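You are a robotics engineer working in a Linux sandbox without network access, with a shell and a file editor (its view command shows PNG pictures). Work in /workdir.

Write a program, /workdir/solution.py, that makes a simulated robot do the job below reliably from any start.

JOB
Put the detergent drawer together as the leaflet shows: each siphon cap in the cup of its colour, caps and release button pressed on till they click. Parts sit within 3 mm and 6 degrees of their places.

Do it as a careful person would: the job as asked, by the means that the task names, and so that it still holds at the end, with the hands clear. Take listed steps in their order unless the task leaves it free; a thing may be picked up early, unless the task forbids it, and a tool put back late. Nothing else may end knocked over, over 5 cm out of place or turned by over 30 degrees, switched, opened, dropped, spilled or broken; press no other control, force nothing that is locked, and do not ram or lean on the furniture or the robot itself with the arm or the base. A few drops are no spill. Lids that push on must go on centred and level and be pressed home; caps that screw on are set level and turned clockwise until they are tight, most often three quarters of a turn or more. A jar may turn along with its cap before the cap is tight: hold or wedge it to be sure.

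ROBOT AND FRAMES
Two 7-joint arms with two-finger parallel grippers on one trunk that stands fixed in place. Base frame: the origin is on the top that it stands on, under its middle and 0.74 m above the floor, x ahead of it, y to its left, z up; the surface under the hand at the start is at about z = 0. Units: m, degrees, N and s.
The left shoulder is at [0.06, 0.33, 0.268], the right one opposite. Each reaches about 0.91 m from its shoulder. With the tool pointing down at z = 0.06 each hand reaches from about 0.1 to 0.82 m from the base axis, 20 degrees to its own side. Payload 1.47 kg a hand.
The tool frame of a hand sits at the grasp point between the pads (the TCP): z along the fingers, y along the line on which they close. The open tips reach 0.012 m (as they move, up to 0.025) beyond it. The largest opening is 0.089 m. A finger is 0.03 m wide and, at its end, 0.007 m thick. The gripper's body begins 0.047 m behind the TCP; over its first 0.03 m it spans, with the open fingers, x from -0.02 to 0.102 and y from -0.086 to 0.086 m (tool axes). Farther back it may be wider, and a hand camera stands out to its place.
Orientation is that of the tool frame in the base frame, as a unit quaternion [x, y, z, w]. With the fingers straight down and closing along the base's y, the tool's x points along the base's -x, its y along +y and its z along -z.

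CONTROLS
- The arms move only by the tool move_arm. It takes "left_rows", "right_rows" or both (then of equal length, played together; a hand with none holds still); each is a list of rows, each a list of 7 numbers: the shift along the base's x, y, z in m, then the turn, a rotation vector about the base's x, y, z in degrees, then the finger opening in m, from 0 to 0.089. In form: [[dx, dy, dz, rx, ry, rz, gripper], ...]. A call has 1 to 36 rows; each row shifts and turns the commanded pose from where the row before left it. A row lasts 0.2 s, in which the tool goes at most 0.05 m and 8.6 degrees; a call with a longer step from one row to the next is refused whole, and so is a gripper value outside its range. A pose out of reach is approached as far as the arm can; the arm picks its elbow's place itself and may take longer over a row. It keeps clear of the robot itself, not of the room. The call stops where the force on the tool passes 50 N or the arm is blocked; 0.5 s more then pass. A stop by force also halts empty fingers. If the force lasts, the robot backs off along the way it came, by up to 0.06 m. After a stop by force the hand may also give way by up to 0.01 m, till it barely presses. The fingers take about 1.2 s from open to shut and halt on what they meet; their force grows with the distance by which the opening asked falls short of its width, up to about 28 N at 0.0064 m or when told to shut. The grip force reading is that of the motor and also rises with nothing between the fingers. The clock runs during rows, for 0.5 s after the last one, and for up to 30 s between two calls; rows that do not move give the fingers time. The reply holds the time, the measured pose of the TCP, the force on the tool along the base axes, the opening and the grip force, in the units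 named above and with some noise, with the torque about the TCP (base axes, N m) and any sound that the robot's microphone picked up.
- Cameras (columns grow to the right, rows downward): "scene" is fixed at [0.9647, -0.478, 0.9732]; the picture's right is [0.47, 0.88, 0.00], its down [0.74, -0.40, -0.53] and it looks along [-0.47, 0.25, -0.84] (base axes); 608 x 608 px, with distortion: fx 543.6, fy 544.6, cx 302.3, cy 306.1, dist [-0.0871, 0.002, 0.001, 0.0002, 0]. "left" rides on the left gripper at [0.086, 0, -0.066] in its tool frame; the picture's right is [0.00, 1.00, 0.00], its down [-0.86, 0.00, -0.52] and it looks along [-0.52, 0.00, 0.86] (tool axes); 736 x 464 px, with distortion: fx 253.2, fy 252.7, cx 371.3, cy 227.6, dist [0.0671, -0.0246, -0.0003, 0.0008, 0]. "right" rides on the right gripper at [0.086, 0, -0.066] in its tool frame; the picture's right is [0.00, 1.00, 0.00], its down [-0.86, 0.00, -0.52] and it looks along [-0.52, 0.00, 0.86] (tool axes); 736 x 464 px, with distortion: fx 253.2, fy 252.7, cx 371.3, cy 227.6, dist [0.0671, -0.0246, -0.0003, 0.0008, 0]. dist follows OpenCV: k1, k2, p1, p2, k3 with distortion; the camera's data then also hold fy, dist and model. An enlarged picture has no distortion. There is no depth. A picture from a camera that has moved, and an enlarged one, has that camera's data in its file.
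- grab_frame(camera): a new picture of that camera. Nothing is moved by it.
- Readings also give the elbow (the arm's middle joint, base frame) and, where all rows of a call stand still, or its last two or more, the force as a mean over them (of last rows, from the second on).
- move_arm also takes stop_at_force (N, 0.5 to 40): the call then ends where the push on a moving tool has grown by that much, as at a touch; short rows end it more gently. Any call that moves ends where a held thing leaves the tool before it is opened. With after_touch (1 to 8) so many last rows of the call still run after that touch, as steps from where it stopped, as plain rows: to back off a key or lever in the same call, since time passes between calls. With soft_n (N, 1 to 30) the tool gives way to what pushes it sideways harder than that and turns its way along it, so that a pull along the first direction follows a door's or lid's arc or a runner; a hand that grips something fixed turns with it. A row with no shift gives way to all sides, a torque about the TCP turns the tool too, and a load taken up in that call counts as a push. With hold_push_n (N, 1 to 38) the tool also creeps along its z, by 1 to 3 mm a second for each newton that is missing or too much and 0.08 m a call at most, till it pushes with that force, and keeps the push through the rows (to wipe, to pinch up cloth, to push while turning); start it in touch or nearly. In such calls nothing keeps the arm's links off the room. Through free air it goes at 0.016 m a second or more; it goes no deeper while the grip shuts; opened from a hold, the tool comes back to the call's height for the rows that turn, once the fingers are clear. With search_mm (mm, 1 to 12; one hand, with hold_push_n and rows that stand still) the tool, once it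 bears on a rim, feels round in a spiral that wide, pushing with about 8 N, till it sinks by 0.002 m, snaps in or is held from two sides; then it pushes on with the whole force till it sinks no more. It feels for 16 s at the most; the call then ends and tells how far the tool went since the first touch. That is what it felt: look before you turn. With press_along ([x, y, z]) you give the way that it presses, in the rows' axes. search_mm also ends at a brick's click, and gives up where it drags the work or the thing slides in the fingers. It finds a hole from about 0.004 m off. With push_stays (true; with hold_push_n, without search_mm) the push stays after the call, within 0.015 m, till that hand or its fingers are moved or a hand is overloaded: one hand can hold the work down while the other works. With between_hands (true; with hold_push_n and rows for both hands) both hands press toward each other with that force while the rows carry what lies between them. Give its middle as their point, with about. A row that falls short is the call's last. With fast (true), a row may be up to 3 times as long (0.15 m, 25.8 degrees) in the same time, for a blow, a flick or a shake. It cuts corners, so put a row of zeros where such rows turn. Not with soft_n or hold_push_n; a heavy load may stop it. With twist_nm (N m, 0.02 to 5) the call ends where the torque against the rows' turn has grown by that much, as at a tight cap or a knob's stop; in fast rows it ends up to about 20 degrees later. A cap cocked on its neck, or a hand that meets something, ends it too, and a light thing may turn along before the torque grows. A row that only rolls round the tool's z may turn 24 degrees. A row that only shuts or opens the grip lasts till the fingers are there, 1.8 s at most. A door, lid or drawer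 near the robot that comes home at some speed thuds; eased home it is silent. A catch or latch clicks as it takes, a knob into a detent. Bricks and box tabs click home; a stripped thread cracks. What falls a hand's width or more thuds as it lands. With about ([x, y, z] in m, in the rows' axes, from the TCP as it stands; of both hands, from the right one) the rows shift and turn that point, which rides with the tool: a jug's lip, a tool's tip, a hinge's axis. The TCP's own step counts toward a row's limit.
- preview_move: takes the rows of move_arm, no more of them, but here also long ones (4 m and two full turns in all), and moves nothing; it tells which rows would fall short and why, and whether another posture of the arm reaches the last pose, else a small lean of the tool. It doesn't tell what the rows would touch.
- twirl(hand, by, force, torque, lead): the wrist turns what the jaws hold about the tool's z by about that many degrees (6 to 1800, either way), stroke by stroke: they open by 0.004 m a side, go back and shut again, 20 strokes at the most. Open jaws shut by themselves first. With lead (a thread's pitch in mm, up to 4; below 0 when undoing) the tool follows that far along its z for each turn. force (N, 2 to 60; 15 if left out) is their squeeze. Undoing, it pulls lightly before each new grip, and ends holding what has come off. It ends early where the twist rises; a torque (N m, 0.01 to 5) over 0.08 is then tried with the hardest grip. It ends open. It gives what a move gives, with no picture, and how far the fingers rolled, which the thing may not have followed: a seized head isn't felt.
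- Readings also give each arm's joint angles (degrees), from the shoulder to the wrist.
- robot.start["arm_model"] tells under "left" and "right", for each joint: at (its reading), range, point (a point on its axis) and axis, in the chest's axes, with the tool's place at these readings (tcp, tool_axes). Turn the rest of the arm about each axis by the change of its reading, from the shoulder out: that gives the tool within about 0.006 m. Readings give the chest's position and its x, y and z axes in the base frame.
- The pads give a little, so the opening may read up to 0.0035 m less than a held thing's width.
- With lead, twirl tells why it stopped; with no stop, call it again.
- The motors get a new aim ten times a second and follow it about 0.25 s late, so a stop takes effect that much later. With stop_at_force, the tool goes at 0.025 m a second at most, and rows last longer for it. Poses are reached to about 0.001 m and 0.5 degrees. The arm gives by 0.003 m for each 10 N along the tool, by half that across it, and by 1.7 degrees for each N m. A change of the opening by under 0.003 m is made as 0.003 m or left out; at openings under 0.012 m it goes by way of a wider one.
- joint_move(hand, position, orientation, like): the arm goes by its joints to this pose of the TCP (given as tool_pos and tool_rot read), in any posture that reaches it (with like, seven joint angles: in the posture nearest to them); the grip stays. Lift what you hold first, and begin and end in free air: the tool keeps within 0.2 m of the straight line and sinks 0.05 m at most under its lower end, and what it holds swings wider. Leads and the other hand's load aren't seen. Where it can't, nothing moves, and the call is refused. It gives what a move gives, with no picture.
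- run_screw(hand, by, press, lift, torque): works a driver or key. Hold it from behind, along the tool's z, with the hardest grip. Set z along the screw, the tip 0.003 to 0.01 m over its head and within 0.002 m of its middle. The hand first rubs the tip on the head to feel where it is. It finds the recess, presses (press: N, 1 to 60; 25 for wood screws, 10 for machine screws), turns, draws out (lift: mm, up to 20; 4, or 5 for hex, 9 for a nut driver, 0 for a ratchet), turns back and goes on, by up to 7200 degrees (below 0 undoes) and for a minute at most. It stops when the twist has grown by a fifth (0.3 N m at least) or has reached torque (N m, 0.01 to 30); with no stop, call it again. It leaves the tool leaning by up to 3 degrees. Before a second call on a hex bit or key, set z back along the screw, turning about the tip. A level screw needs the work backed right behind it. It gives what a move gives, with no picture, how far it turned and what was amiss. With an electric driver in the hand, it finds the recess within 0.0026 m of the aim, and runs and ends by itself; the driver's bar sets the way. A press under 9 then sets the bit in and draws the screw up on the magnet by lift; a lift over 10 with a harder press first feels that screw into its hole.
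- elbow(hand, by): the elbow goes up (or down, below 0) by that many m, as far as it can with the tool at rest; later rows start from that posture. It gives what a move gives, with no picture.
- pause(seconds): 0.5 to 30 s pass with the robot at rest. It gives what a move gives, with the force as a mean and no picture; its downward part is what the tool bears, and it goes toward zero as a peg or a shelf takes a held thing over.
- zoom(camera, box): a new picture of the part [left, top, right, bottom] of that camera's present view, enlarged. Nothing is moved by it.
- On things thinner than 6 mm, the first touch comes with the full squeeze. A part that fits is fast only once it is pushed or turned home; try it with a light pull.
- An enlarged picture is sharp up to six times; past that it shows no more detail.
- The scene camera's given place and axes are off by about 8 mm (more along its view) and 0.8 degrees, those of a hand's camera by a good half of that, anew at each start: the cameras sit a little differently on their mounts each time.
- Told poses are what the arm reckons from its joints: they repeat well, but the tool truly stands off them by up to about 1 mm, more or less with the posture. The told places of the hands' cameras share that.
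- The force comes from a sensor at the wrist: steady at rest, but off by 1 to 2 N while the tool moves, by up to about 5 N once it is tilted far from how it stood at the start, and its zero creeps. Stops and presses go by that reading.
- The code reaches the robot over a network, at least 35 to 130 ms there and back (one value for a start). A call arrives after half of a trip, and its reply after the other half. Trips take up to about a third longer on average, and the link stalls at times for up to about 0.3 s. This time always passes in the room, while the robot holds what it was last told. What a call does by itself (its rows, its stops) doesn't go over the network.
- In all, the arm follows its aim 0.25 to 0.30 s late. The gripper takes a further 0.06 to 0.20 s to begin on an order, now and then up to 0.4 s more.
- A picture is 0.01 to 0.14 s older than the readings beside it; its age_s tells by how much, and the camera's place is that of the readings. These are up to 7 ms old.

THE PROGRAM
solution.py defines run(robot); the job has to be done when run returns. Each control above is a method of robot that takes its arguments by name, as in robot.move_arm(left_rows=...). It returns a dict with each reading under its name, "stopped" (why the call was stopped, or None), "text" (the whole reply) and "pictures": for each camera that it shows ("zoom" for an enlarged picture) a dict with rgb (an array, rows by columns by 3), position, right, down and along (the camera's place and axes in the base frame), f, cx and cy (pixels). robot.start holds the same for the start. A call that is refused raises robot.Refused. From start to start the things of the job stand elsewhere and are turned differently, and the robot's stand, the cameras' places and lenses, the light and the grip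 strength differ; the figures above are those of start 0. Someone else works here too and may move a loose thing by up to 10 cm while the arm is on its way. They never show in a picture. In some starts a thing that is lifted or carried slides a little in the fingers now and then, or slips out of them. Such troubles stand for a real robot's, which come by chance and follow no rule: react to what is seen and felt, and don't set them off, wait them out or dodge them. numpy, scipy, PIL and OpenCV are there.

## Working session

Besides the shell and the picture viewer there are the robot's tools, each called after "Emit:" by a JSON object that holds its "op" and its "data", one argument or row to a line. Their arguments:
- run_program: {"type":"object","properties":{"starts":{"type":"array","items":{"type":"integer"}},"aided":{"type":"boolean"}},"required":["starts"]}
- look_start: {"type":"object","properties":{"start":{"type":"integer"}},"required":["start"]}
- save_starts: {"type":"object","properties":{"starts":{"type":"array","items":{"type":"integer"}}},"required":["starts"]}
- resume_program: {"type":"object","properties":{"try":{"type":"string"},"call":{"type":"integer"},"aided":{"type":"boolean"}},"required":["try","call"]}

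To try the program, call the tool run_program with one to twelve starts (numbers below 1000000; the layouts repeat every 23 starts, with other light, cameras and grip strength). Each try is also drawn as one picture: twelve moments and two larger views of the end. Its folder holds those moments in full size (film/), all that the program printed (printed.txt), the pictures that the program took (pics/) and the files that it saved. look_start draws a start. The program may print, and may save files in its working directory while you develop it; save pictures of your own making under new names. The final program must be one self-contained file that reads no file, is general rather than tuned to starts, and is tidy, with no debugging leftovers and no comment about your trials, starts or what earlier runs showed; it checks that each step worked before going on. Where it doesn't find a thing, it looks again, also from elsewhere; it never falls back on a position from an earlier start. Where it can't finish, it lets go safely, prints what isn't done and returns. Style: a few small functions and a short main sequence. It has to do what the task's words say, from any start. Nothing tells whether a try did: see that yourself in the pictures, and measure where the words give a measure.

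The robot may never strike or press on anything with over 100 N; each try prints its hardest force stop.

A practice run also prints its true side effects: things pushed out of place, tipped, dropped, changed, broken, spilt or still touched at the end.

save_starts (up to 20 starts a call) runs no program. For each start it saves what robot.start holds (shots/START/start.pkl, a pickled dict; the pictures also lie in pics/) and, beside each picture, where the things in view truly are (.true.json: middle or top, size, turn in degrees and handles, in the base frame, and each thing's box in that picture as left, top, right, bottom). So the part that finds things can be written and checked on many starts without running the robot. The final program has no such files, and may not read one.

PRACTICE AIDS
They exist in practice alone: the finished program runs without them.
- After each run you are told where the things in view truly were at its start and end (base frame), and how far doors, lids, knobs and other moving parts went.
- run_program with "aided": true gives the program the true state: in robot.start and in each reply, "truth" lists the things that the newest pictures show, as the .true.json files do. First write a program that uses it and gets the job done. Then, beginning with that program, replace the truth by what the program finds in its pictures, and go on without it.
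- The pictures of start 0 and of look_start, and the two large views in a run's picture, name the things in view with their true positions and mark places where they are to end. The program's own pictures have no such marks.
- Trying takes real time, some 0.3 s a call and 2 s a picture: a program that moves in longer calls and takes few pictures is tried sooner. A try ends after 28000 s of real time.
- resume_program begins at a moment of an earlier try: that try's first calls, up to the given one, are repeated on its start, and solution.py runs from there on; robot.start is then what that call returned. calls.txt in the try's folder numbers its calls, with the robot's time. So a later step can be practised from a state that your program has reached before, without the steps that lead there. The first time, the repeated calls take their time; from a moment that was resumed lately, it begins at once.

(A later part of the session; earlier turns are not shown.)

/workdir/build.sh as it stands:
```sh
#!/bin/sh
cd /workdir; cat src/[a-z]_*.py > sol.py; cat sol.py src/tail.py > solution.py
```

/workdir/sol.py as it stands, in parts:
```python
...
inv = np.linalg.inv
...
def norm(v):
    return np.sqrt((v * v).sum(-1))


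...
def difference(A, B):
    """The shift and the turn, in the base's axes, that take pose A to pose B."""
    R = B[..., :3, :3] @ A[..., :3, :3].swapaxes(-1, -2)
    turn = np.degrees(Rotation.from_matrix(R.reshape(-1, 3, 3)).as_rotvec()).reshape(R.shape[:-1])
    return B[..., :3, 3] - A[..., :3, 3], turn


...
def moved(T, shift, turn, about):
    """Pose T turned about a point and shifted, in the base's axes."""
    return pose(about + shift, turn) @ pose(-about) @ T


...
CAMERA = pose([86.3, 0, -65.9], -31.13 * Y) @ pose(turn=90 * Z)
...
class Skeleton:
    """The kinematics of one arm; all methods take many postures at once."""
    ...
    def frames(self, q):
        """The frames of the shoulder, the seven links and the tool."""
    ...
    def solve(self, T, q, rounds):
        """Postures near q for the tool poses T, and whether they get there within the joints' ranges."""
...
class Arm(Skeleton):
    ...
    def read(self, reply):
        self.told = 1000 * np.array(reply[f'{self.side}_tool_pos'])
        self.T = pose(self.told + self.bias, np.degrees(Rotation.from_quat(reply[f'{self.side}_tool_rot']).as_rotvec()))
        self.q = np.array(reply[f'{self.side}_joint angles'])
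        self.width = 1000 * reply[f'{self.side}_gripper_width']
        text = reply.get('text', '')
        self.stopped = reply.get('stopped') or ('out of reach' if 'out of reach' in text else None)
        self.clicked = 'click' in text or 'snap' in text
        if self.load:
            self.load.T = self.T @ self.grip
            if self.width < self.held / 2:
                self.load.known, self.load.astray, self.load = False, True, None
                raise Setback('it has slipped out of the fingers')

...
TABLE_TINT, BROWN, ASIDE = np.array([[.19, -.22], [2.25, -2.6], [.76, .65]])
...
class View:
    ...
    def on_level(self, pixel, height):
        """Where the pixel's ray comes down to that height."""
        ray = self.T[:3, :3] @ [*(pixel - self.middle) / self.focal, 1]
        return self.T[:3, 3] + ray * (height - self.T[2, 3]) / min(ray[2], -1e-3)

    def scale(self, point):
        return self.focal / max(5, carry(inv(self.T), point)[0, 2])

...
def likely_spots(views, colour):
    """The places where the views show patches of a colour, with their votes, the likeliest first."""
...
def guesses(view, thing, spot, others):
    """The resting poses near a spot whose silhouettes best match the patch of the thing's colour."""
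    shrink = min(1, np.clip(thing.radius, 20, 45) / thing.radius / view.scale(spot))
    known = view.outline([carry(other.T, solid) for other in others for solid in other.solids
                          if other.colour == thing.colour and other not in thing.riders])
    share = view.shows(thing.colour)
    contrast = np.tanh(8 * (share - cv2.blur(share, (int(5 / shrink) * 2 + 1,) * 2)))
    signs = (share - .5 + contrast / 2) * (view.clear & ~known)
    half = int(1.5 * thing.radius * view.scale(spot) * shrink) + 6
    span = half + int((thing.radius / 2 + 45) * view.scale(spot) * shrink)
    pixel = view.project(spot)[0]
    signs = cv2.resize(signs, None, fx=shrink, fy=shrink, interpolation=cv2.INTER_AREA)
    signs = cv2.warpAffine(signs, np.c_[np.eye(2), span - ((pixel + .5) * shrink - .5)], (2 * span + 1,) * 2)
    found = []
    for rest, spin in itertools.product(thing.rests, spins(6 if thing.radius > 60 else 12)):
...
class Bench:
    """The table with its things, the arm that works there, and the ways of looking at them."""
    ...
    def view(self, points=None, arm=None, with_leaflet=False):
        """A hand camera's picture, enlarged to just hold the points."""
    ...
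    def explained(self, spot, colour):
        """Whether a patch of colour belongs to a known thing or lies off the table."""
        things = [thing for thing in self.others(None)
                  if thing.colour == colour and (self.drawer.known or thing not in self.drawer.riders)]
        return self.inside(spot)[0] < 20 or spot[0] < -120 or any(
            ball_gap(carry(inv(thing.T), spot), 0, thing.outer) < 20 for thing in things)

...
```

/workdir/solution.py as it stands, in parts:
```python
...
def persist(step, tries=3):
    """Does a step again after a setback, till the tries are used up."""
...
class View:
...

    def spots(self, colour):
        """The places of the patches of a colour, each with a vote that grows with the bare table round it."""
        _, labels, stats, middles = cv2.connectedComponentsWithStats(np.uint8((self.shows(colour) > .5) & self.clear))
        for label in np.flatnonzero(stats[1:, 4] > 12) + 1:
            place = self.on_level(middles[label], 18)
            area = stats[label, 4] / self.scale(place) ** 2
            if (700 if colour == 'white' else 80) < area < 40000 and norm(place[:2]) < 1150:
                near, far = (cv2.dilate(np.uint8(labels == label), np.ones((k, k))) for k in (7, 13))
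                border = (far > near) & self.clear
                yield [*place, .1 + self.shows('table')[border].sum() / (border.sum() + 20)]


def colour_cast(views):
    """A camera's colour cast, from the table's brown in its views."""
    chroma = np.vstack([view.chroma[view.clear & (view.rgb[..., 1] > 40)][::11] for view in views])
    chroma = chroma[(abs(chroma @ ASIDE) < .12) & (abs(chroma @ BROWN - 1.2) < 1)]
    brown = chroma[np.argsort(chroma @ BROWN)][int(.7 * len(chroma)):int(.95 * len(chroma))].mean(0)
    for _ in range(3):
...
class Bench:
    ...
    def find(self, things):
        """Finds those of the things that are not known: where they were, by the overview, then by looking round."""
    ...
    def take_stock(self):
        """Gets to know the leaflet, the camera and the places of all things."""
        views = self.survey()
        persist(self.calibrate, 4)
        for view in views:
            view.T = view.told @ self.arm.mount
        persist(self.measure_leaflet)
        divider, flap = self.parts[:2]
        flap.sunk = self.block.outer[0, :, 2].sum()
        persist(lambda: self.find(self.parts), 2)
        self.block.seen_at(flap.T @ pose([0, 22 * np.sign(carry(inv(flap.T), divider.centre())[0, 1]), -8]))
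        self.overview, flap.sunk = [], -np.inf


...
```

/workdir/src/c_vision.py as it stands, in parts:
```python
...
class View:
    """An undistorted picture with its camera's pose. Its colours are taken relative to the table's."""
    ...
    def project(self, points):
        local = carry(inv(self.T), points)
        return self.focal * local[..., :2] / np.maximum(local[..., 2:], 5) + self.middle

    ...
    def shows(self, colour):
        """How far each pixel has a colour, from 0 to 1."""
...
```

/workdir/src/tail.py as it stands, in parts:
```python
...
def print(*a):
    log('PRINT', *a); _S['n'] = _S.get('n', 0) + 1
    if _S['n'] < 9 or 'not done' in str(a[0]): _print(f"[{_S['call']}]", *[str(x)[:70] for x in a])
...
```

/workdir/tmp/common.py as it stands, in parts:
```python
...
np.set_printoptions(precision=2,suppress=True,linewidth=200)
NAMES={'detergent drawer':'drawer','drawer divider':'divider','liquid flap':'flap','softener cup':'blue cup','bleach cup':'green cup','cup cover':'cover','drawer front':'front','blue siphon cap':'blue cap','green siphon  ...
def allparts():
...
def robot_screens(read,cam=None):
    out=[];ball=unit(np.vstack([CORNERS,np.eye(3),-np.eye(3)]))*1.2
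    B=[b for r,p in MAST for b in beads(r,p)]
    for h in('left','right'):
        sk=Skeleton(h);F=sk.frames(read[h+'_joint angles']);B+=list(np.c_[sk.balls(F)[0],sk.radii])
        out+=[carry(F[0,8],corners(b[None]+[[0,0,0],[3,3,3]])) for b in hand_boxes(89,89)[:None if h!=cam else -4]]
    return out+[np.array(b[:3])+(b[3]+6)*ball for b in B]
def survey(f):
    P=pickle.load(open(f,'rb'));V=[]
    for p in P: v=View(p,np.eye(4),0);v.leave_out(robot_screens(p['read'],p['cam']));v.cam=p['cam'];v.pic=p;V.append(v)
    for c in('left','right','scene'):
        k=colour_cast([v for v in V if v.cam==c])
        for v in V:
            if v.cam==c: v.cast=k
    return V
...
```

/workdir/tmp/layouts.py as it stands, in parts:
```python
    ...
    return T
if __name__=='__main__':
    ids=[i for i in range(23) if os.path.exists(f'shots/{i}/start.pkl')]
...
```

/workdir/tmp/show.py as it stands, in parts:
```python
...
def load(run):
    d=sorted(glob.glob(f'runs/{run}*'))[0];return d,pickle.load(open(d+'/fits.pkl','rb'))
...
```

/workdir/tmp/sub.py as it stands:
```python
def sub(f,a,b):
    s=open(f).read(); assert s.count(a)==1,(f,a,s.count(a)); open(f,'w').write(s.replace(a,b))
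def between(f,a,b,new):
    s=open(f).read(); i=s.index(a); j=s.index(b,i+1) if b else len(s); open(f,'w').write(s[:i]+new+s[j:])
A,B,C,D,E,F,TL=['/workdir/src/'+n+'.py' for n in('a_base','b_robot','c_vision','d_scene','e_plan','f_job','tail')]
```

```bash
cd /workdir; sed -n 1,19p src/c_vision.py; sed -n '/^def colour_cast/,/^def likely/p' src/c_vision.py; cat > tmp/t.py <<'EOF'
from common import *
import json
def picview(d,n,cast=0):
    files=sorted(glob.glob(d+'/pics/*_zoom.png'),key=lambda f:int(f.split('/')[-1].split('_')[0])); f=files[n-1]
    j=json.load(open(f[:-4]+'.json')); j['rgb']=cv2.imread(f)[...,::-1]; return View(j,np.eye(4),cast)
d='runs/044_start319'
st=pickle.load(open(sorted(glob.glob(d+'/state_*.pkl'),key=lambda f:int(f.split('_')[-1][:-4]))[0],'rb'))['bench']
ims=[]
for n,a in ((3,'idle'),(4,'arm'),(6,'arm'),(25,'arm'),(31,'arm')):
    v=picview(d,n,st[a]['cast']); x,y=v.project(np.array([5,-130,18.]))[0].astype(int)
    c=lambda im: cv2.resize(cv2.getRectSubPix(np.float32(im),(120,120),(int(x),int(y))),(240,240),interpolation=0)
    ims.append(np.vstack([c(v.rgb)[...,::-1],np.dstack([c(v.shows('white'))*255,c(v.shows('white')>.5)*255,c(v.shows('table'))*160])]))
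cv2.imwrite('tmp/v.png',np.hstack(ims))
EOF
python3 tmp/t.py; W=150 tmp/lg 041_start258 25 62 | grep -v "fit drawer\|joint_move" | grep "divider\|front\|cover" | cut -c1-150 | head -24
```

```text
# ---------------------------------------------------------------- seeing

# Colours are the logarithms of red and blue over green. HUES gives each strong colour's hue and least saturation.
TABLE_TINT, BROWN, ASIDE = np.array([[.19, -.22], [2.25, -2.6], [.76, .65]])
HUES = {'blue': (137, .3), 'green': (-142, .35), 'red': (-2, .6), 'orange': (-63, .75)}
# How far a pose may be off, in shift and turn.
UNMOVED, ON_TABLE = np.array([[.8, .8, .4, .2, .2, .5], [5, 5, .5, .3, .3, 6]])
SNUG, LOOSE, ASKEW = np.array([[.7, .7, .3, .4, .4, .7], [2, 2, 5, 4, 4, 3], [5, 5, 8, 12, 12, 8]])
GRIPPED, SLID = np.array([[1, .7, .4, 1, 2, 1], [1, .7, 3, 1, 2, 1]])
SHIFTED, SWUNG = np.array([[5, 1.5, 6, 3, 10, 3], [10, 2, 10, 4, 25, 4]])
SEEN, EVIDENT = .62, 90
LEAFLET_LEAN = pose(turn=-30 * X)
LEAFLET = as_boxes([(-210, 210, 0, 8, 0, 305), (-130, 130, 0, 150, 0, 305)])
LEAFLET_FOOT = as_boxes([(-207, 207, 0, 190, -20, -2)])
Fit = namedtuple('Fit', 'T quality evidence')


def colour_cast(views):
    """A camera's colour cast, from the table's brown in its views."""
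    chroma = np.vstack([view.chroma[view.clear & (view.rgb[..., 1] > 40)][::11] for view in views])
    chroma = chroma[(abs(chroma @ ASIDE) < .12) & (abs(chroma @ BROWN - 1.2) < 1)]
    brown = chroma[np.argsort(chroma @ BROWN)][int(.7 * len(chroma)):int(.95 * len(chroma))].mean(0)
    for _ in range(3):
        brown = np.average(chroma, 0, np.exp(-(norm(chroma - brown) / .05) ** 2) + 1e-12)
    return brown - TABLE_TINT


def likely_spots(views, colour):
[26 41 221] IDENTIFY ['divider', 'front'] [-24.5 -322.3 18.]
[27 41 225] rec divider q0.65 e165 c[-84.3 -314.2 35.5] yaw134.9 z[0.02, 0.02, 1.0] ERR[-703.3 110.8 -0.5] yaw-50.0 tilt0
[27 41 226] rec front nothing
[29 46 244] IDENTIFY ['front'] [631.6 -430.1 18.]
[30 46 250] rec front q0.48 e-22 c[635.4 -453.3 29.] yaw-139.6 z[0.0, 0.0, -1.0] ERR[495.4 -363.3 0.] yaw-159.0 tilt0
[32 53 269] IDENTIFY ['front'] [138. -82.8 18.]
[33 53 273] rec front q0.91 e461 c[137.1 -89.1 28.5] yaw-159.0 z[0.01, 0.0, 1.0] ERR[-2.9 0.9 -0.5] yaw-159.0 tilt0
[46 73 359] FIT_PART divider
[48 81 387] LOOK divider
[48 81 387] IDENTIFY ['divider'] [-84.3 -314.2 35.5]
[49 81 390] rec divider nothing
[49 81 390] fit divider q0.21 e-233 c[-88.4 -318.2 34.1] yaw136.2 z[0.01, 0.02, 1.0] d[-4. -4. -1.4] r[-0.1 -0.1 1.3] ERR[-707.4 106.8 -1.9] yaw-50.0 
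[49 81 390] fit divider q0.24 e-211 c[-88.3 -319.6 35.3] yaw136.4 z[0.01, 0.02, 1.0] d[-4. -5.5 -0.1] r[0. -0. 1.4] ERR[-707.3 105.4 -0.7] yaw-50.0 ti
[49 81 390] PRINT divider: the divider is not where it was
[49 81 390] LOOK_ROUND divider 0
[56 92 440] IDENTIFY ['divider'] [133.1 -421.5 18.]
[57 92 443] rec divider nothing
[59 97 459] IDENTIFY ['divider'] [-21.6 -334.9 18.]
[60 97 463] rec divider q0.47 e-34 c[-104.7 -339.1 1.7] yaw-45.1 z[-0.71, -0.71, 0.0] ERR[-723.7 85.9 -34.3] yaw-50.0 tilt0[ WARN:0@0.558] global loadsave.cpp:1063 imwrite_ Unsupported depth image for selected encoder is fallbacked to CV_8U.
```

View /workdir/tmp/v.png

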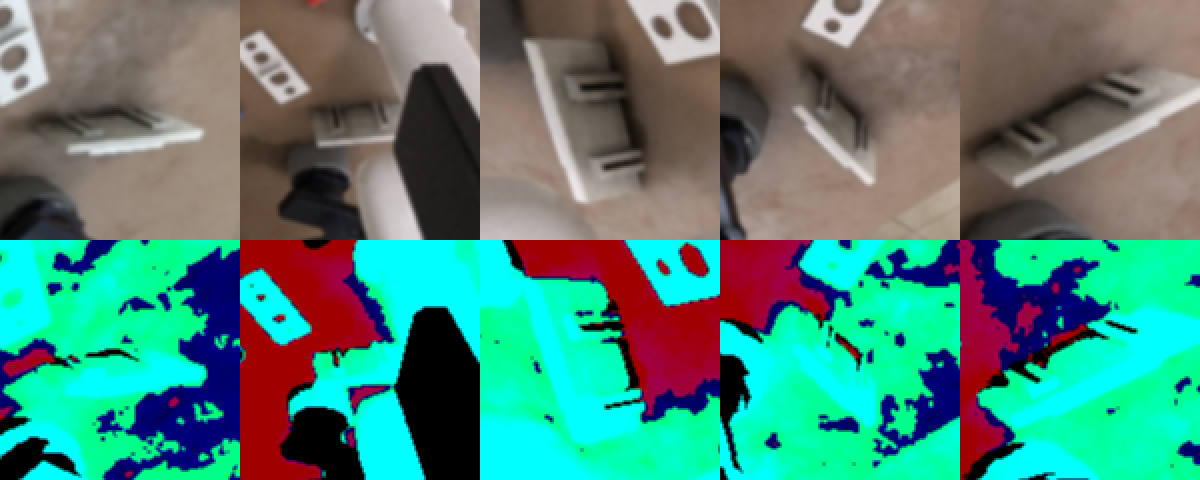

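Emit:
{"op": "save_starts", "data": {
  "starts": [300,301,302,303,304,305,306,307,308,309,310,311,312,313,314,315,316,317,318,319]
}}

```text
shots/300: start.pkl, pics/000_scene.true.json, pics/000_right.true.json, pics/000_left.true.json
shots/301: start.pkl, pics/000_scene.true.json, pics/000_right.true.json, pics/000_left.true.json
shots/302: start.pkl, pics/000_scene.true.json, pics/000_right.true.json, pics/000_left.true.json
shots/303: start.pkl, pics/000_scene.true.json, pics/000_right.true.json, pics/000_left.true.json
shots/304: start.pkl, pics/000_scene.true.json, pics/000_right.true.json, pics/000_left.true.json
shots/305: start.pkl, pics/000_scene.true.json, pics/000_right.true.json, pics/000_left.true.json
shots/306: start.pkl, pics/000_scene.true.json, pics/000_right.true.json, pics/000_left.true.json
shots/307: start.pkl, pics/000_scene.true.json, pics/000_right.true.json, pics/000_left.true.json
shots/308: start.pkl, pics/000_scene.true.json, pics/000_right.true.json, pics/000_left.true.json
shots/309: start.pkl, pics/000_scene.true.json, pics/000_right.true.json, pics/000_left.true.json
shots/310: start.pkl, pics/000_scene.true.json, pics/000_right.true.json, pics/000_left.true.json
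shots/311: start.pkl, pics/000_scene.true.json, pics/000_right.true.json, pics/000_left.true.json
shots/312: start.pkl, pics/000_scene.true.json, pics/000_right.true.json, pics/000_left.true.json
shots/313: start.pkl, pics/000_scene.true.json, pics/000_right.true.json, pics/000_left.true.json
shots/314: start.pkl, pics/000_scene.true.json, pics/000_right.true.json, pics/000_left.true.json
shots/315: start.pkl, pics/000_scene.true.json, pics/000_right.true.json, pics/000_left.true.json
shots/316: start.pkl, pics/000_scene.true.json, pics/000_right.true.json, pics/000_left.true.json
shots/317: start.pkl, pics/000_scene.true.json, pics/000_right.true.json, pics/000_left.true.json
shots/318: start.pkl, pics/000_scene.true.json, pics/000_right.true.json, pics/000_left.true.json
shots/319: start.pkl, pics/000_scene.true.json, pics/000_right.true.json, pics/000_left.true.json
```

Emit:
{"op": "save_starts", "data": {
  "starts": [320,321,322,248,252,253,254,255,256,257,258,259,260]
}}

```text
shots/320: start.pkl, pics/000_scene.true.json, pics/000_right.true.json, pics/000_left.true.json
shots/321: start.pkl, pics/000_scene.true.json, pics/000_right.true.json, pics/000_left.true.json
shots/322: start.pkl, pics/000_scene.true.json, pics/000_right.true.json, pics/000_left.true.json
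shots/248: start.pkl, pics/000_scene.true.json, pics/000_right.true.json, pics/000_left.true.json
shots/252: start.pkl, pics/000_scene.true.json, pics/000_right.true.json, pics/000_left.true.json
shots/253: start.pkl, pics/000_scene.true.json, pics/000_right.true.json, pics/000_left.true.json
shots/254: start.pkl, pics/000_scene.true.json, pics/000_right.true.json, pics/000_left.true.json
shots/255: start.pkl, pics/000_scene.true.json, pics/000_right.true.json, pics/000_left.true.json
shots/256: start.pkl, pics/000_scene.true.json, pics/000_right.true.json, pics/000_left.true.json
shots/257: start.pkl, pics/000_scene.true.json, pics/000_right.true.json, pics/000_left.true.json
shots/258: start.pkl, pics/000_scene.true.json, pics/000_right.true.json, pics/000_left.true.json
shots/259: start.pkl, pics/000_scene.true.json, pics/000_right.true.json, pics/000_left.true.json
shots/260: start.pkl, pics/000_scene.true.json, pics/000_right.true.json, pics/000_left.true.json
```

```bash
cd /workdir; cat tmp/common.py | head -20; head -c 500 shots/300/pics/000_scene.true.json
cat > tmp/sv.py <<'EOF'
from common import *
import json,os
class Fake:
    def __init__(s,d):
        s.n=int(d.split('start')[1]); s.start=pickle.load(open(f'shots/{s.n}/start.pkl','rb'))
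        s.files=sorted(glob.glob(d+'/pics/*_zoom.png'),key=lambda f:int(f.split('/')[-1].split('_')[0])); s.k=0; s.last=dict(s.start)
    def pic(s,k):
        j=json.load(open(s.files[k][:-4]+'.json')); j['rgb']=cv2.imread(s.files[k])[...,::-1]; return j
    def zoom(s,**k):
        s.k+=1; return dict(pictures=dict(zoom=s.pic(s.k-1)))
    def move_arm(s,**k):
        for i,h in enumerate(('left','right')):
            T=View(s.pic(s.k+i),np.eye(4),0).told@inv(CAMERA); sk=Skeleton(h); q=np.array([s.last[h+'_joint angles']],float)
            T0=sk.frames(q)[0,8]; sh,tu=difference(T0,T)
            for t in np.linspace(0,1,9)[1:]: q,ok=sk.solve(moved(T0,sh*t,tu*t,T0[:3,3])[None],q,4)
            s.last.update({h+'_tool_pos':T[:3,3]/1000,h+'_tool_rot':Rotation.from_matrix(T[:3,:3]).as_quat(),h+'_joint angles':q[0]})
        s.last['text']=''; s.last['stopped']=None
        return s.last
def truth(n):
    out={}
    for f in glob.glob(f'shots/{n}/pics/*.true.json'):
        t=json.load(open(f)); 
        for x in (t.get('things',[]) if isinstance(t,dict) else t): out[x['name']]=1000*np.array(x['centre'])
    return out
def benches():
    Bench.park=lambda s,spots:None
    for d in sorted(glob.glob('runs/04[123]_start*')):
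        r=Fake(d); b=Bench(r); b.survey(); yield r.n,b,truth(r.n)
W=['detergent drawer','drawer divider','cup cover','drawer front']
def report(b,tr,spots):
    spots=[(s,v) for s,v in spots if not b.explained(s,'white')]; out=[]
    for w in W:
        if w not in tr: out.append((-2,0));continue
        near=[(i,norm((s-tr[w])[:2])) for i,(s,v) in enumerate(spots) if norm((s-tr[w])[:2])<50]
        out.append(near[0] if near else (-1,0))
    return len(spots),out
if __name__=='__main__':
    def spots_at(view,levels):
        for level in levels:
            _, labels, stats, middles = cv2.connectedComponentsWithStats(np.uint8((view.shows('white') > level) & view.clear))
            for label in np.flatnonzero(stats[1:, 4] > 12) + 1:
                place = view.on_level(middles[label], 18)
                area = stats[label, 4] / view.scale(place) ** 2
                if 700 < area < 40000 and norm(place[:2]) < 1150:
                    near, far = (cv2.dilate(np.uint8(labels == label), np.ones((k, k))) for k in (7, 13))
                    border = (far > near) & view.clear
                    yield [*place, .1 + view.shows('table')[border].sum() / (border.sum() + 20)]
    for n,b,tr in benches():
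        s=f'{n} '
        for levels in ((.5,),(.5,.9),(.5,.75,.95)):
            View.spots_=View.spots; View.spots=lambda v,c:spots_at(v,levels)
            k,o=report(b,tr,likely_spots(b.overview,'white')); View.spots=View.spots_
            s+=f'| {k:2d}: '+' '.join(f'{i:2d}/{e:2.0f}' for i,e in o)+' '
        print(s,flush=True)
EOF
python3 tmp/sv.py
```

```text
import sys,pickle,glob,time,os; sys.path[:0]=['/workdir','/workdir/tmp']
import sol
from sol import *; from layouts import things; from mont import mont
np.set_printoptions(precision=2,suppress=True,linewidth=200)
NAMES={'detergent drawer':'drawer','drawer divider':'divider','liquid flap':'flap','softener cup':'blue cup','bleach cup':'green cup','cup cover':'cover','drawer front':'front','blue siphon cap':'blue cap','green siphon cap':'green cap','release button':'button','leaflet':'leaflet','slotted block':'block'}
def allparts():
    d=make_drawer(); return {p.name:p for p in make_parts(d)+[d,make_block()]}
def true_pose(n,t,P):
    c=np.array(t['centre'])*1000;R=pose(turn=t['yaw']*Z)
    if n=='leaflet': return pose(c*[1,1,0])@R@pose(-98*Y)
    if n=='flap': R=R@pose(turn=90*Z)
    if t['tilt']>45: R=R@pose(turn=180*Z)@pose(turn=90*Y)
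    return pose(c)@R@pose(-P[n].middle)
def truth(i,P):
    out={}
    for k in (i%23,i%23+23,i%23+46):
        try: T=things(k)
        except FileNotFoundError: continue
        for n,t in T.items(): out[NAMES[n]]=true_pose(NAMES[n],t,P)
    if i%23==6: out['button']=true_pose('button',dict(centre=[.082,.614,.009],yaw=150,tilt=90),P)
{"time_s": 0.0, "things": [{"name": "detergent drawer", "centre": [0.332, 0.354, 0.023], "size": [0.207, 0.12, 0.046], "yaw": 135.0, "tilt": 0, "foot_top_z": [0.0, 0.046], "box": [277, 279, 379, 356]}, {"name": "drawer divider", "centre": [0.25, 0.097, 0.036], "size": [0.193, 0.004, 0.056], "yaw": -133.0, "tilt": 0, "foot_top_z": [0.008, 0.064], "box": [314, 216, 352, 269]}, {"name": "liquid flap", "centre": [0.218, 0.127, 0.035], "size": [0.004, 0.054, 0.054], "yaw": -43.0, "tilt": 0, "foot_top231 | 11:  0/ 4  3/ 3  1/ 7  2/ 3 | 16:  0/ 2  3/ 3  1/ 6  2/ 3 | 17:  0/ 2  3/ 3  1/ 5  2/ 3 
244 | 20:  0/11  1/ 1  3/24  2/11 | 20:  0/ 9  1/ 1  2/22  3/18 | 20:  0/ 8  1/ 1  3/22  2/16 
248 | 11:  0/14  1/ 2  2/23  3/13 | 11:  0/13  1/ 1  2/22  3/24 | 13:  0/13  1/ 1  2/21  3/28 
252 | 17:  0/ 7  3/ 6  2/ 7  1/ 5 | 19:  0/ 7  3/ 6  2/ 6  1/ 7 | 19:  0/ 7  3/ 6  2/ 6  1/ 8 
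253 | 11:  0/13  3/20  2/ 2  1/11 | 12:  0/14  3/19  2/ 2  1/16 | 13:  0/14  3/20  1/ 1  2/16 
254 | 21:  2/ 5  3/18  0/ 3  1/ 7 | 23:  1/ 4  3/12  0/ 4  2/ 6 | 23:  0/ 3  3/11  1/ 3  2/ 5 
255 | 17:  0/ 5  2/ 2  8/20  1/12 | 17:  0/ 5  2/ 2  3/12  1/14 | 17:  0/ 5  2/ 2  3/12  1/14 
256 | 16:  1/ 4  3/11  2/ 9  0/ 8 | 16:  1/ 3  3/11  2/ 8  0/ 9 | 19:  1/ 3  3/11  2/ 8  0/ 9 
257 | 14:  0/ 6  3/10  1/24  4/19 | 16:  0/ 7  2/11  1/23  4/27 | 17:  0/ 8  2/11  1/22  4/38 
258 | 16:  0/ 5  3/11  1/ 3  4/ 4 | 16:  1/ 8  4/ 6  0/ 6  2/ 4 | 16:  1/ 9  4/10  0/ 6  2/ 5 
259 | 14:  0/ 6  2/11  3/ 3  1/ 3 | 16:  0/ 6  3/ 9  2/ 4  1/ 5 | 16:  0/ 7  2/ 9  3/ 4  1/ 5 
260 | 10:  2/ 6  3/10  0/ 6  1/ 4 | 10:  2/ 5  3/10  0/ 5  1/ 7 | 10:  2/ 5  3/10  0/ 5  1/ 8 
300 | 18:  3/ 9  0/ 4  1/ 7  2/ 1 | 18:  3/ 7  0/ 5  1/ 6  2/ 2 | 18:  3/ 7  1/ 5  2/ 6  0/ 3 
301 | 15:  0/ 4  2/ 5  4/35  3/11 | 16:  0/ 2  1/ 5  2/19  3/11 | 18:  0/ 2  1/ 5  2/19  3/11 
302 | 19:  1/ 4  3/14  2/ 6  0/ 5 | 19:  0/ 3  3/13  1/ 5  2/ 7 | 21:  0/ 2  3/12  1/ 5  2/ 7 
303 | 12:  0/ 7  1/17  4/30  8/49 | 12:  0/ 9  1/18  2/23  7/49 | 12:  0/ 9  1/17  2/22  7/49 
304 | 13:  1/ 4  2/11  0/ 6  3/19 | 13:  1/ 3  2/12  0/ 6  3/20 | 13:  1/ 3  2/12  0/ 6  3/21 
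305 | 22:  1/ 7  3/ 4  2/ 4  0/ 5 | 24:  0/ 3  3/ 6  2/ 5  1/ 6 | 25:  0/13  3/ 7  2/ 5  1/ 7 
306 | 20:  2/10  3/13  0/ 5  1/ 6 | 19:  2/ 9  3/18  0/ 4  1/ 7 | 23:  1/ 9  3/15  0/ 4  2/ 7 
307 | 17:  2/16  3/ 3  0/ 6  1/ 8 | 19:  2/13  3/ 5  0/ 6  1/15 | 17:  1/12  3/ 5  0/ 7  2/16 
308 | 16:  0/ 6  3/13  2/14  1/14 | 17:  0/ 5  3/12  2/15  1/15 | 17:  0/ 5  2/11  3/16  1/15 
309 | 13:  1/ 5  2/ 8  0/18 -1/ 0 | 14:  1/ 4  2/ 6  0/17 12/23 | 15:  1/ 3  2/ 6  0/16  8/19 
310 | 13:  0/ 7  2/ 6  3/18  1/10 | 14:  0/ 6  2/ 7  3/13  1/11 | 16:  0/ 7  2/ 7  3/14  1/11 
311 | 10:  1/ 3  2/ 1  0/14  3/ 4 | 12:  1/ 2  2/ 2  0/14  3/ 6 | 13:  1/ 2  2/ 1  0/14  3/ 7 
312 | 18:  0/ 8  3/ 8  1/14  2/27 | 19:  0/ 8  3/10  1/14  2/26 | 19:  0/ 8  2/10  1/15  3/24 
313 | 16:  0/ 3  3/10  2/21  1/ 7 | 17:  0/ 2  3/10  1/21  2/12 | 16:  0/ 2  3/10  1/21  2/12 
314 | 17:  0/ 4  3/17  1/ 7  2/ 4 | 17:  0/ 4  3/ 4  1/ 6  2/ 3 | 23:  0/ 4  3/ 3  1/ 5  2/ 4 
315 | 14:  0/ 6  3/ 9  1/ 1  2/ 3 | 16:  0/ 6  3/ 9  1/ 1  2/ 3 | 18:  0/ 6  3/ 8  1/ 1  2/ 3 
316 | 12:  2/ 6  3/ 8  0/23  1/ 5 | 15:  2/ 6  3/ 6  0/23  1/ 5 | 14:  1/ 6  3/ 5  0/23  2/ 5 
317 | 14:  0/16  1/ 6  2/ 9  3/20 | 15:  0/15  1/ 6  2/10  3/29 | 15:  0/15  1/ 6  2/10  3/32 
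318 | 15:  0/ 1  3/14  1/ 4  2/23 | 20:  0/ 2  2/16  1/ 4  3/37 | 22:  0/ 2  2/16  1/ 4  3/37 
319 | 16:  1/ 2  0/ 3  2/11  8/24 | 17:  1/ 4  0/ 2  2/11  7/45 | 19:  1/ 5  0/ 2  2/11  7/26 
320 | 16:  1/ 4  2/20 -1/ 0  0/ 7 | 16:  0/ 5  2/21  5/46  1/ 9 | 15:  0/ 5  1/21  4/47  2/ 9 
321 | 14:  0/ 5  3/11  2/ 0  1/ 8 | 13:  0/ 3  3/ 5  1/ 5  2/12 | 16:  0/ 3  3/ 5  1/ 5  2/12 
322 | 10:  0/14  3/25  2/ 7  1/10 | 11:  0/15  3/25  1/ 7  2/ 7 | 11:  0/15  3/25  1/ 7  2/10 
```

```bash
cd /workdir; cat > tmp/sv2.py <<'EOF'
from sv import *
def spots_at(view,levels,mode,least=700):
    chroma=np.float32(view.chroma-view.cast); lit=view.rgb.max(2)
    for level in levels:
        _, labels, stats, middles = cv2.connectedComponentsWithStats(np.uint8((view.shows('white') > level) & view.clear))
        for label in np.flatnonzero(stats[1:, 4] > 12) + 1:
            place = view.on_level(middles[label], 18)
            area = stats[label, 4] / view.scale(place) ** 2
            if least < area < 40000 and norm(place[:2]) < 1150:
                near, far = (cv2.dilate(np.uint8(labels == label), np.ones((k, k))) for k in (7, 13))
                border = (far > near) & view.clear
                if mode=='table': g=view.shows('table')[border]
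                if mode=='contrast': g=(view.shows('white')[labels==label].mean()-view.shows('white')[border])*((lit>30)&(abs(chroma@ASIDE)<.065))[border]
                if mode=='pale': g=((view.shows('white')<level-.05)&(lit>30)&(abs(chroma@ASIDE)<.065))[border]
                if mode=='less': g=(view.shows('white')<level-.05)[border]
                yield [*place, .1 + max(0,g.sum()) / (border.sum() + 20)]
V=[((.5,),'table'),((.5,.9),'contrast'),((.5,.9),'pale'),((.5,.75,.95),'pale'),((.5,.75,.95),'less'),((.5,.75,.95),'contrast'),((.5,.75,.95),'pale',400),((.9,),'pale')]
R=[]
for n,b,tr in benches():
    row=[]
    for v in V:
        View.spots_=View.spots; View.spots=lambda s,c:spots_at(s,*v)
        k,o=report(b,tr,likely_spots(b.overview,'white')); View.spots=View.spots_
        row.append([30 if i==-1 else i for i,e in o])
    R.append(row); w=np.max(row,1)
    if w.max()>4: print(n,w,flush=True)
R=np.array(R).max(2); print('mean worst',R.mean(0).round(1),'n>3',(R>3).sum(0),'n>5',(R>5).sum(0))
EOF
python3 tmp/sv2.py
```

```text
255 [8 3 3 3 3 3 3 3]
258 [4 3 4 4 3 4 5 3]
303 [8 7 5 5 5 7 5 4]
309 [30  8  9  7  7  7 30  6]
319 [8 6 3 3 3 3 3 3]
320 [30  4  4  4  4  4  5  3]
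mean worst [5.1 3.4 3.3 3.3 3.2 3.3 4.1 3.1] n>3 [8 5 6 5 4 5 9 3] n>5 [5 3 1 1 1 2 1 1]
```

```bash
cd /workdir; sed -n '/^def convincing/,/^class Search/p' src/c_vision.py; cat > tmp/t.py <<'EOF'
import glob,re,numpy as np
good,bad=[],[]
for f in sorted(glob.glob('runs/0[34]*/log.txt')):
    if int(f[5:8])<30: continue
    for l in open(f):
        if 'FIT_PART' in l: break
        m=re.search(r'rec (\D+) q([\d.]+) e(-?\d+) .*?(ERR\[(.*?)\]|$)',l)
        if m and m[5] and m[1] in('divider','front','cover','drawer'):
            q,e=float(m[2]),int(m[3]); err=np.linalg.norm(np.array(m[5].split(),float))
            if q>.55: (good if err<15 else bad).append((q,e,m[1],f[5:17],round(err)))
print(len(good),sorted(good)[:14]); print(len(bad),sorted(bad)[::-1][:25])
EOF
python3 tmp/t.py
sed -i "s/^                if mode=='less'/                if mode=='mix': g=np.maximum(view.shows('table'),(view.shows('white')>0)\&(view.shows('white')<level-.05))[border]\n&/; s/^V=.*/V=[((.5,),'table'),((.5,.75,.95),'less'),((.5,.75,.95),'mix'),((.5,.9),'mix'),((.6,.95),'mix'),((.7,.95),'mix'),((.9,),'mix'),((.95,),'mix')]/" tmp/sv2.py; python3 tmp/sv2.py
```

```text
def convincing(found):
    """Whether a fit shows the thing; where much of it is in view, a smaller share of its edges will do."""
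    return found.quality > SEEN or found.quality > SEEN - .08 and found.evidence > 2 * EVIDENT


def best_fit(view, thing, tries, others, axes=np.eye(3)):
    """Fits from each try in turn: a pose, its spread, and by how many tenths the fit has to beat the earlier ones."""
    best = None
    for T, spread, margin in tries:
        found = fit([view], thing, T, spread, others, axes)
        if best is None or found.evidence > best.evidence + margin * (abs(best.evidence) / 10 + 6):
            best = found
        if best.quality > .93:
            break
    return best


def recognise(views, thing, spot, spread, others):
    """The fitted poses of the thing near a spot with their qualities, best first."""
    fits = [fit(views, thing, T, spread, others) for T in guesses(views[-1], thing, spot, others)]
    return sorted(fits, key=lambda found: -found.evidence)


class Search:
256 [(0.57, 76, 'front', '036_start250', 3), (0.61, 113, 'divider', '041_start254', 8), (0.62, 182, 'cover', '036_start242', 5), (0.64, 187, 'cover', '031_start220', 3), (0.64, 197, 'cover', '032_start234', 3), (0.68, 230, 'front', '030_start202', 2), (0.68, 283, 'cover', '041_start256', 3), (0.71, 326, 'cover', '032_start233', 2), (0.72, 218, 'front', '032_start234', 2), (0.72, 230, 'divider', '036_start242', 3), (0.72, 335, 'cover', '032_start237', 1), (0.74, 257, 'divider', '030_start201', 2), (0.74, 257, 'divider', '030_start209', 2), (0.74, 261, 'divider', '032_start235', 2)]
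33 [(0.95, 1785, 'drawer', '032_start230', 18), (0.92, 1409, 'drawer', '036_start231', 17), (0.92, 1375, 'drawer', '039_start231', 17), (0.92, 1321, 'drawer', '041_start231', 17), (0.91, 1370, 'drawer', '032_start231', 17), (0.91, 1368, 'drawer', '038_start231', 17), (0.77, 378, 'cover', '031_start221', 512), (0.75, 179, 'divider', '032_start239', 573), (0.67, 210, 'cover', '032_start232', 304), (0.66, 116, 'divider', '032_start232', 384), (0.65, 165, 'divider', '041_start258', 712), (0.65, 121, 'divider', '041_start259', 522), (0.64, 145, 'front', '030_start210', 231), (0.63, 92, 'divider', '031_start212', 407), (0.62, 153, 'cover', '036_start247', 213), (0.61, 82, 'divider', '032_start235', 405), (0.6, 121, 'cover', '041_start255', 300), (0.6, 104, 'divider', '036_start245', 620), (0.59, 94, 'front', '036_start248', 117), (0.59, 90, 'front', '030_start202', 118), (0.59, 63, 'cover', '041_start255', 47), (0.59, 61, 'divider', '031_start218', 461), (0.58, 92, 'front', '044_start319', 594), (0.58, 78, 'front', '041_start248', 118), (0.58, 55, 'divider', '030_start209', 520)]
255 [8 3 3 3 3 3 3 3]
303 [8 5 5 6 5 3 3 3]
309 [30  7  7  9  7  7  6  6]
319 [8 3 3 3 3 3 3 3]
320 [30  4  3  3  3  3  3  3]
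mean worst [5.1 3.2 3.2 3.3 3.2 3.1 3.1 3.1] n>3 [8 4 3 3 3 2 2 3] n>5 [5 1 1 2 1 1 1 1]
```

```bash
cd /workdir; cat > tmp/e.py <<'EOF'
from sub import *
between(C,"    def spots(self, colour):","\n\ndef colour_cast",'''    def spots(self, colour):
        """The places of the patches of a colour, each with a vote that grows with the bare table round it.

        White is taken at two strengths, to tell white things from a sheen on the table.
        """
        for strength in (.7, .95) if colour == 'white' else (.5,):
            bare = (self.shows('table') > 0) | (self.shows('white') > 0) & (self.shows('white') < strength - .05)
            patches = np.uint8((self.shows(colour) > strength) & self.clear)
            _, labels, stats, middles = cv2.connectedComponentsWithStats(patches)
            for label in np.flatnonzero(stats[1:, 4] > 12) + 1:
                place = self.on_level(middles[label], 18)
                area = stats[label, 4] / self.scale(place) ** 2
                if (700 if colour == 'white' else 80) < area < 40000 and norm(place[:2]) < 1150:
                    near, far = (cv2.dilate(np.uint8(labels == label), np.ones((k, k))) for k in (7, 13))
                    border = (far > near) & self.clear
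                    yield [*place, .1 + bare[border].sum() / (border.sum() + 20)]
''')
sub(D,"persist(lambda: self.find(self.parts), 2)","persist(lambda: self.find(self.parts))")
EOF
python3 tmp/e.py; ./build.sh; cat > tmp/sv3.py <<'EOF'
from sv import *
C={'white':W,'blue':['softener cup','blue siphon cap'],'green':['bleach cup','green siphon cap'],'red':['release button'],'orange':['liquid flap']}
out=[]
for n,b,tr in benches():
    row=[]
    for c,names in C.items():
        sp=[s for s,v in likely_spots(b.overview,c) if not b.explained(s,c)]
        row.append(max(next((i for i,s in enumerate(sp) if norm((s-tr[w])[:2])<50),30) if w in tr else -1 for w in names))
    out.append(f'{n}{b.arm.side[0]}:'+','.join(map(str,row)))
print('  '.join(out))
EOF
python3 tmp/sv3.py; printf 'def run(robot):\n    print(robot.start["text"][-300:])\n' > solution.py
```

```text
231l:3,1,0,0,0  244r:3,1,1,0,0  248r:3,1,1,0,0  252l:3,1,1,0,0  253r:3,1,1,0,0  254l:3,1,1,0,0  255r:3,1,1,0,0  256l:3,1,1,0,0  257r:3,1,1,0,0  258r:4,1,1,0,0  259l:3,1,1,0,0  260l:3,1,1,0,0  300l:3,1,0,0,0  301r:3,1,1,0,0  302l:3,1,1,0,0  303r:3,1,1,0,0  304r:3,1,1,0,0  305l:3,1,1,0,0  306l:3,1,1,0,0  307r:3,1,1,0,0  308r:3,1,1,0,0  309r:7,1,1,0,0  310r:3,1,1,0,0  311r:3,1,1,0,0  312r:3,1,1,0,0  313r:3,1,1,0,0  314l:3,1,1,0,0  315l:3,1,1,0,0  316r:3,1,1,0,0  317r:3,1,1,0,0  318l:3,1,1,0,0  319r:3,1,1,0,0  320r:3,1,1,0,0  321l:3,1,1,0,0  322r:3,1,1,0,0
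```

Emit:
{"op": "resume_program", "data": {
  "try": "043_start318",
  "call": 300
}}

```text
start 318: the program ran to its end; ended at 446 s after 0 calls; force stops 1, the hardest at 50 N; side effects: none; picture: runs/047_start318/film.png
truly, at the start (base frame, m): detergent drawer middle [0.393, 0.213, 0.023], turned 56.0 degrees; drawer divider middle [0.243, 0.011, 0.036], turned -122.0 degrees; liquid flap middle [0.205, 0.034, 0.035], turned -32.0 degrees; softener cup middle [0.113, 0.092, 0.016], turned 23.0 degrees; bleach cup middle [0.208, 0.262, 0.016], turned -108.0 degrees; cup cover middle [0.385, 0.583, 0.009], turned -161.0 degrees; drawer front middle [0.7, 0.558, 0.029], turned -123.0 degrees; blue siphon cap middle [0.605, 0.352, 0.008], turned -29.0 degrees; green siphon cap middle [0.1, -0.063, 0.008], turned -46.0 degrees; release button middle [0.688, 0.412, 0.009], turned -147.0 degrees; leaflet middle [0.505, 0.024, 0.133], turned -134.0 degrees; slotted block middle [0.224, 0.022, 0.01], turned -122.0 degrees
truly, at the end (base frame, m): detergent drawer middle [0.397, 0.212, 0.023], turned 56.0 degrees; drawer divider middle [0.399, 0.215, 0.032], turned -124.0 degrees; liquid flap middle [0.445, 0.231, 0.031], turned 56.0 degrees; softener cup middle [0.347, 0.191, 0.02], turned 56.0 degrees; bleach cup middle [0.388, 0.251, 0.02], turned 56.0 degrees; cup cover middle [0.365, 0.216, 0.045], turned 56.0 degrees; drawer front middle [0.7, 0.558, 0.029], turned -123.0 degrees; blue siphon cap middle [0.334, 0.171, 0.03], turned 102.0 degrees; green siphon cap middle [0.395, 0.261, 0.03], turned 87.0 degrees; release button middle [0.688, 0.412, 0.009], turned -147.0 degrees; leaflet middle [0.505, 0.024, 0.133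], turned -134.0 degrees; slotted block middle [0.224, 0.022, 0.01], turned -122.0 degrees; cordless toothbrush middle [-0.38, -0.497, 0.143], turned -135.0 degrees; cordless flosser middle [-0.444, -0.56, 0.141], turned -135.0 degrees
01]
right_gripper_width: 0.0889
right_grip_force: 0.1
right_joint angles: [130.3, -31.4, 34.7, 114.5, 17.3, 92.0, 161.4]
right_elbow: [0.1121, -0.438, 0.5409]
chest position: [-0.0001, 0.0001, 0.268]
chest axes: [[1.0, 0.0, 0.0], [0.0, 1.0, 0.0], [0.0, 0.0, 1.0]]
stops so far: 1, the hardest at 50 N
```

```bash
cd /workdir; printf 'def run(robot):\n    print(" | ".join(l for l in robot.start["text"].split(chr(10)) if not l.startswith(("right","chest"))))\n' > solution.py
```

```text
(no output)
```

Emit:
{"op": "resume_program", "data": {
  "try": "043_start318",
  "call": 296
}}

```text
start 318: the program ran to its end; ended at 440 s after 0 calls; force stops 1, the hardest at 50 N; side effects: none; picture: runs/048_start318/film.png
truly, at the start (base frame, m): detergent drawer middle [0.393, 0.213, 0.023], turned 56.0 degrees; drawer divider middle [0.243, 0.011, 0.036], turned -122.0 degrees; liquid flap middle [0.205, 0.034, 0.035], turned -32.0 degrees; softener cup middle [0.113, 0.092, 0.016], turned 23.0 degrees; bleach cup middle [0.208, 0.262, 0.016], turned -108.0 degrees; cup cover middle [0.385, 0.583, 0.009], turned -161.0 degrees; drawer front middle [0.7, 0.558, 0.029], turned -123.0 degrees; blue siphon cap middle [0.605, 0.352, 0.008], turned -29.0 degrees; green siphon cap middle [0.1, -0.063, 0.008], turned -46.0 degrees; release button middle [0.688, 0.412, 0.009], turned -147.0 degrees; leaflet middle [0.505, 0.024, 0.133], turned -134.0 degrees; slotted block middle [0.224, 0.022, 0.01], turned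 -122.0 degrees
truly, at the end (base frame, m): detergent drawer middle [0.397, 0.212, 0.023], turned 56.0 degrees; drawer divider middle [0.399, 0.215, 0.032], turned -124.0 degrees; liquid flap middle [0.445, 0.231, 0.031], turned 56.0 degrees; softener cup middle [0.347, 0.191, 0.02], turned 56.0 degrees; bleach cup middle [0.388, 0.251, 0.02], turned 56.0 degrees; cup cover middle [0.365, 0.216, 0.045], turned 56.0 degrees; drawer front middle [0.7, 0.558, 0.029], turned -123.0 degrees; blue siphon cap middle [0.334, 0.171, 0.03], turned 102.0 degrees; green siphon cap middle [0.395, 0.261, 0.03], turned 87.0 degrees; release button middle [0.688, 0.412, 0.009], turned -147.0 degrees; leaflet middle [0.505, 0.024, 0.133], turned -134.0 degrees; slotted block middle [0.224, 0.022, 0.01], turned -122.0 degrees; cordless toothbrush middle [-0.38, -0.497, 0.143], turned -135.0 degrees; cordless flosser middle [-0.444, -0.56, 0.141], turned -135.0 degrees
clock: 440.3 | left_tool_pos: [0.3686, 0.219, 0.0797] | left_tool_rot: [0.955, -0.295, -0.013, 0.0] | left_wrist_force: [0.5, 0.1, 0.1] | left_wrist_torque: [0.0, 0.08, -0.02] | left_gripper_width: 0.0 | left_grip_force: 22.5 | left_joint angles: [19.8, -10.2, 0.0, 155.5, 0.1, 36.3, -14.6] | left_elbow: [0.0596, 0.3301, 0.5658] | left joints allow a turn about the tool's z of: [170.0, -200.0] | stops so far: 1, the hardest at 50 N | stopped in row 19 (left hand): the force on the tool passed its limit at 50 N (the readings are from after the stop); the commanded pose is now the measured one
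```

```bash
cd /workdir; ./build.sh; awk 'length>120' sol.py; ls tmp/resume.py tmp/drops.txt 2>&1
```

```text
ls: cannot access 'tmp/resume.py': No such file or directory
ls: cannot access 'tmp/drops.txt': No such file or directory
```

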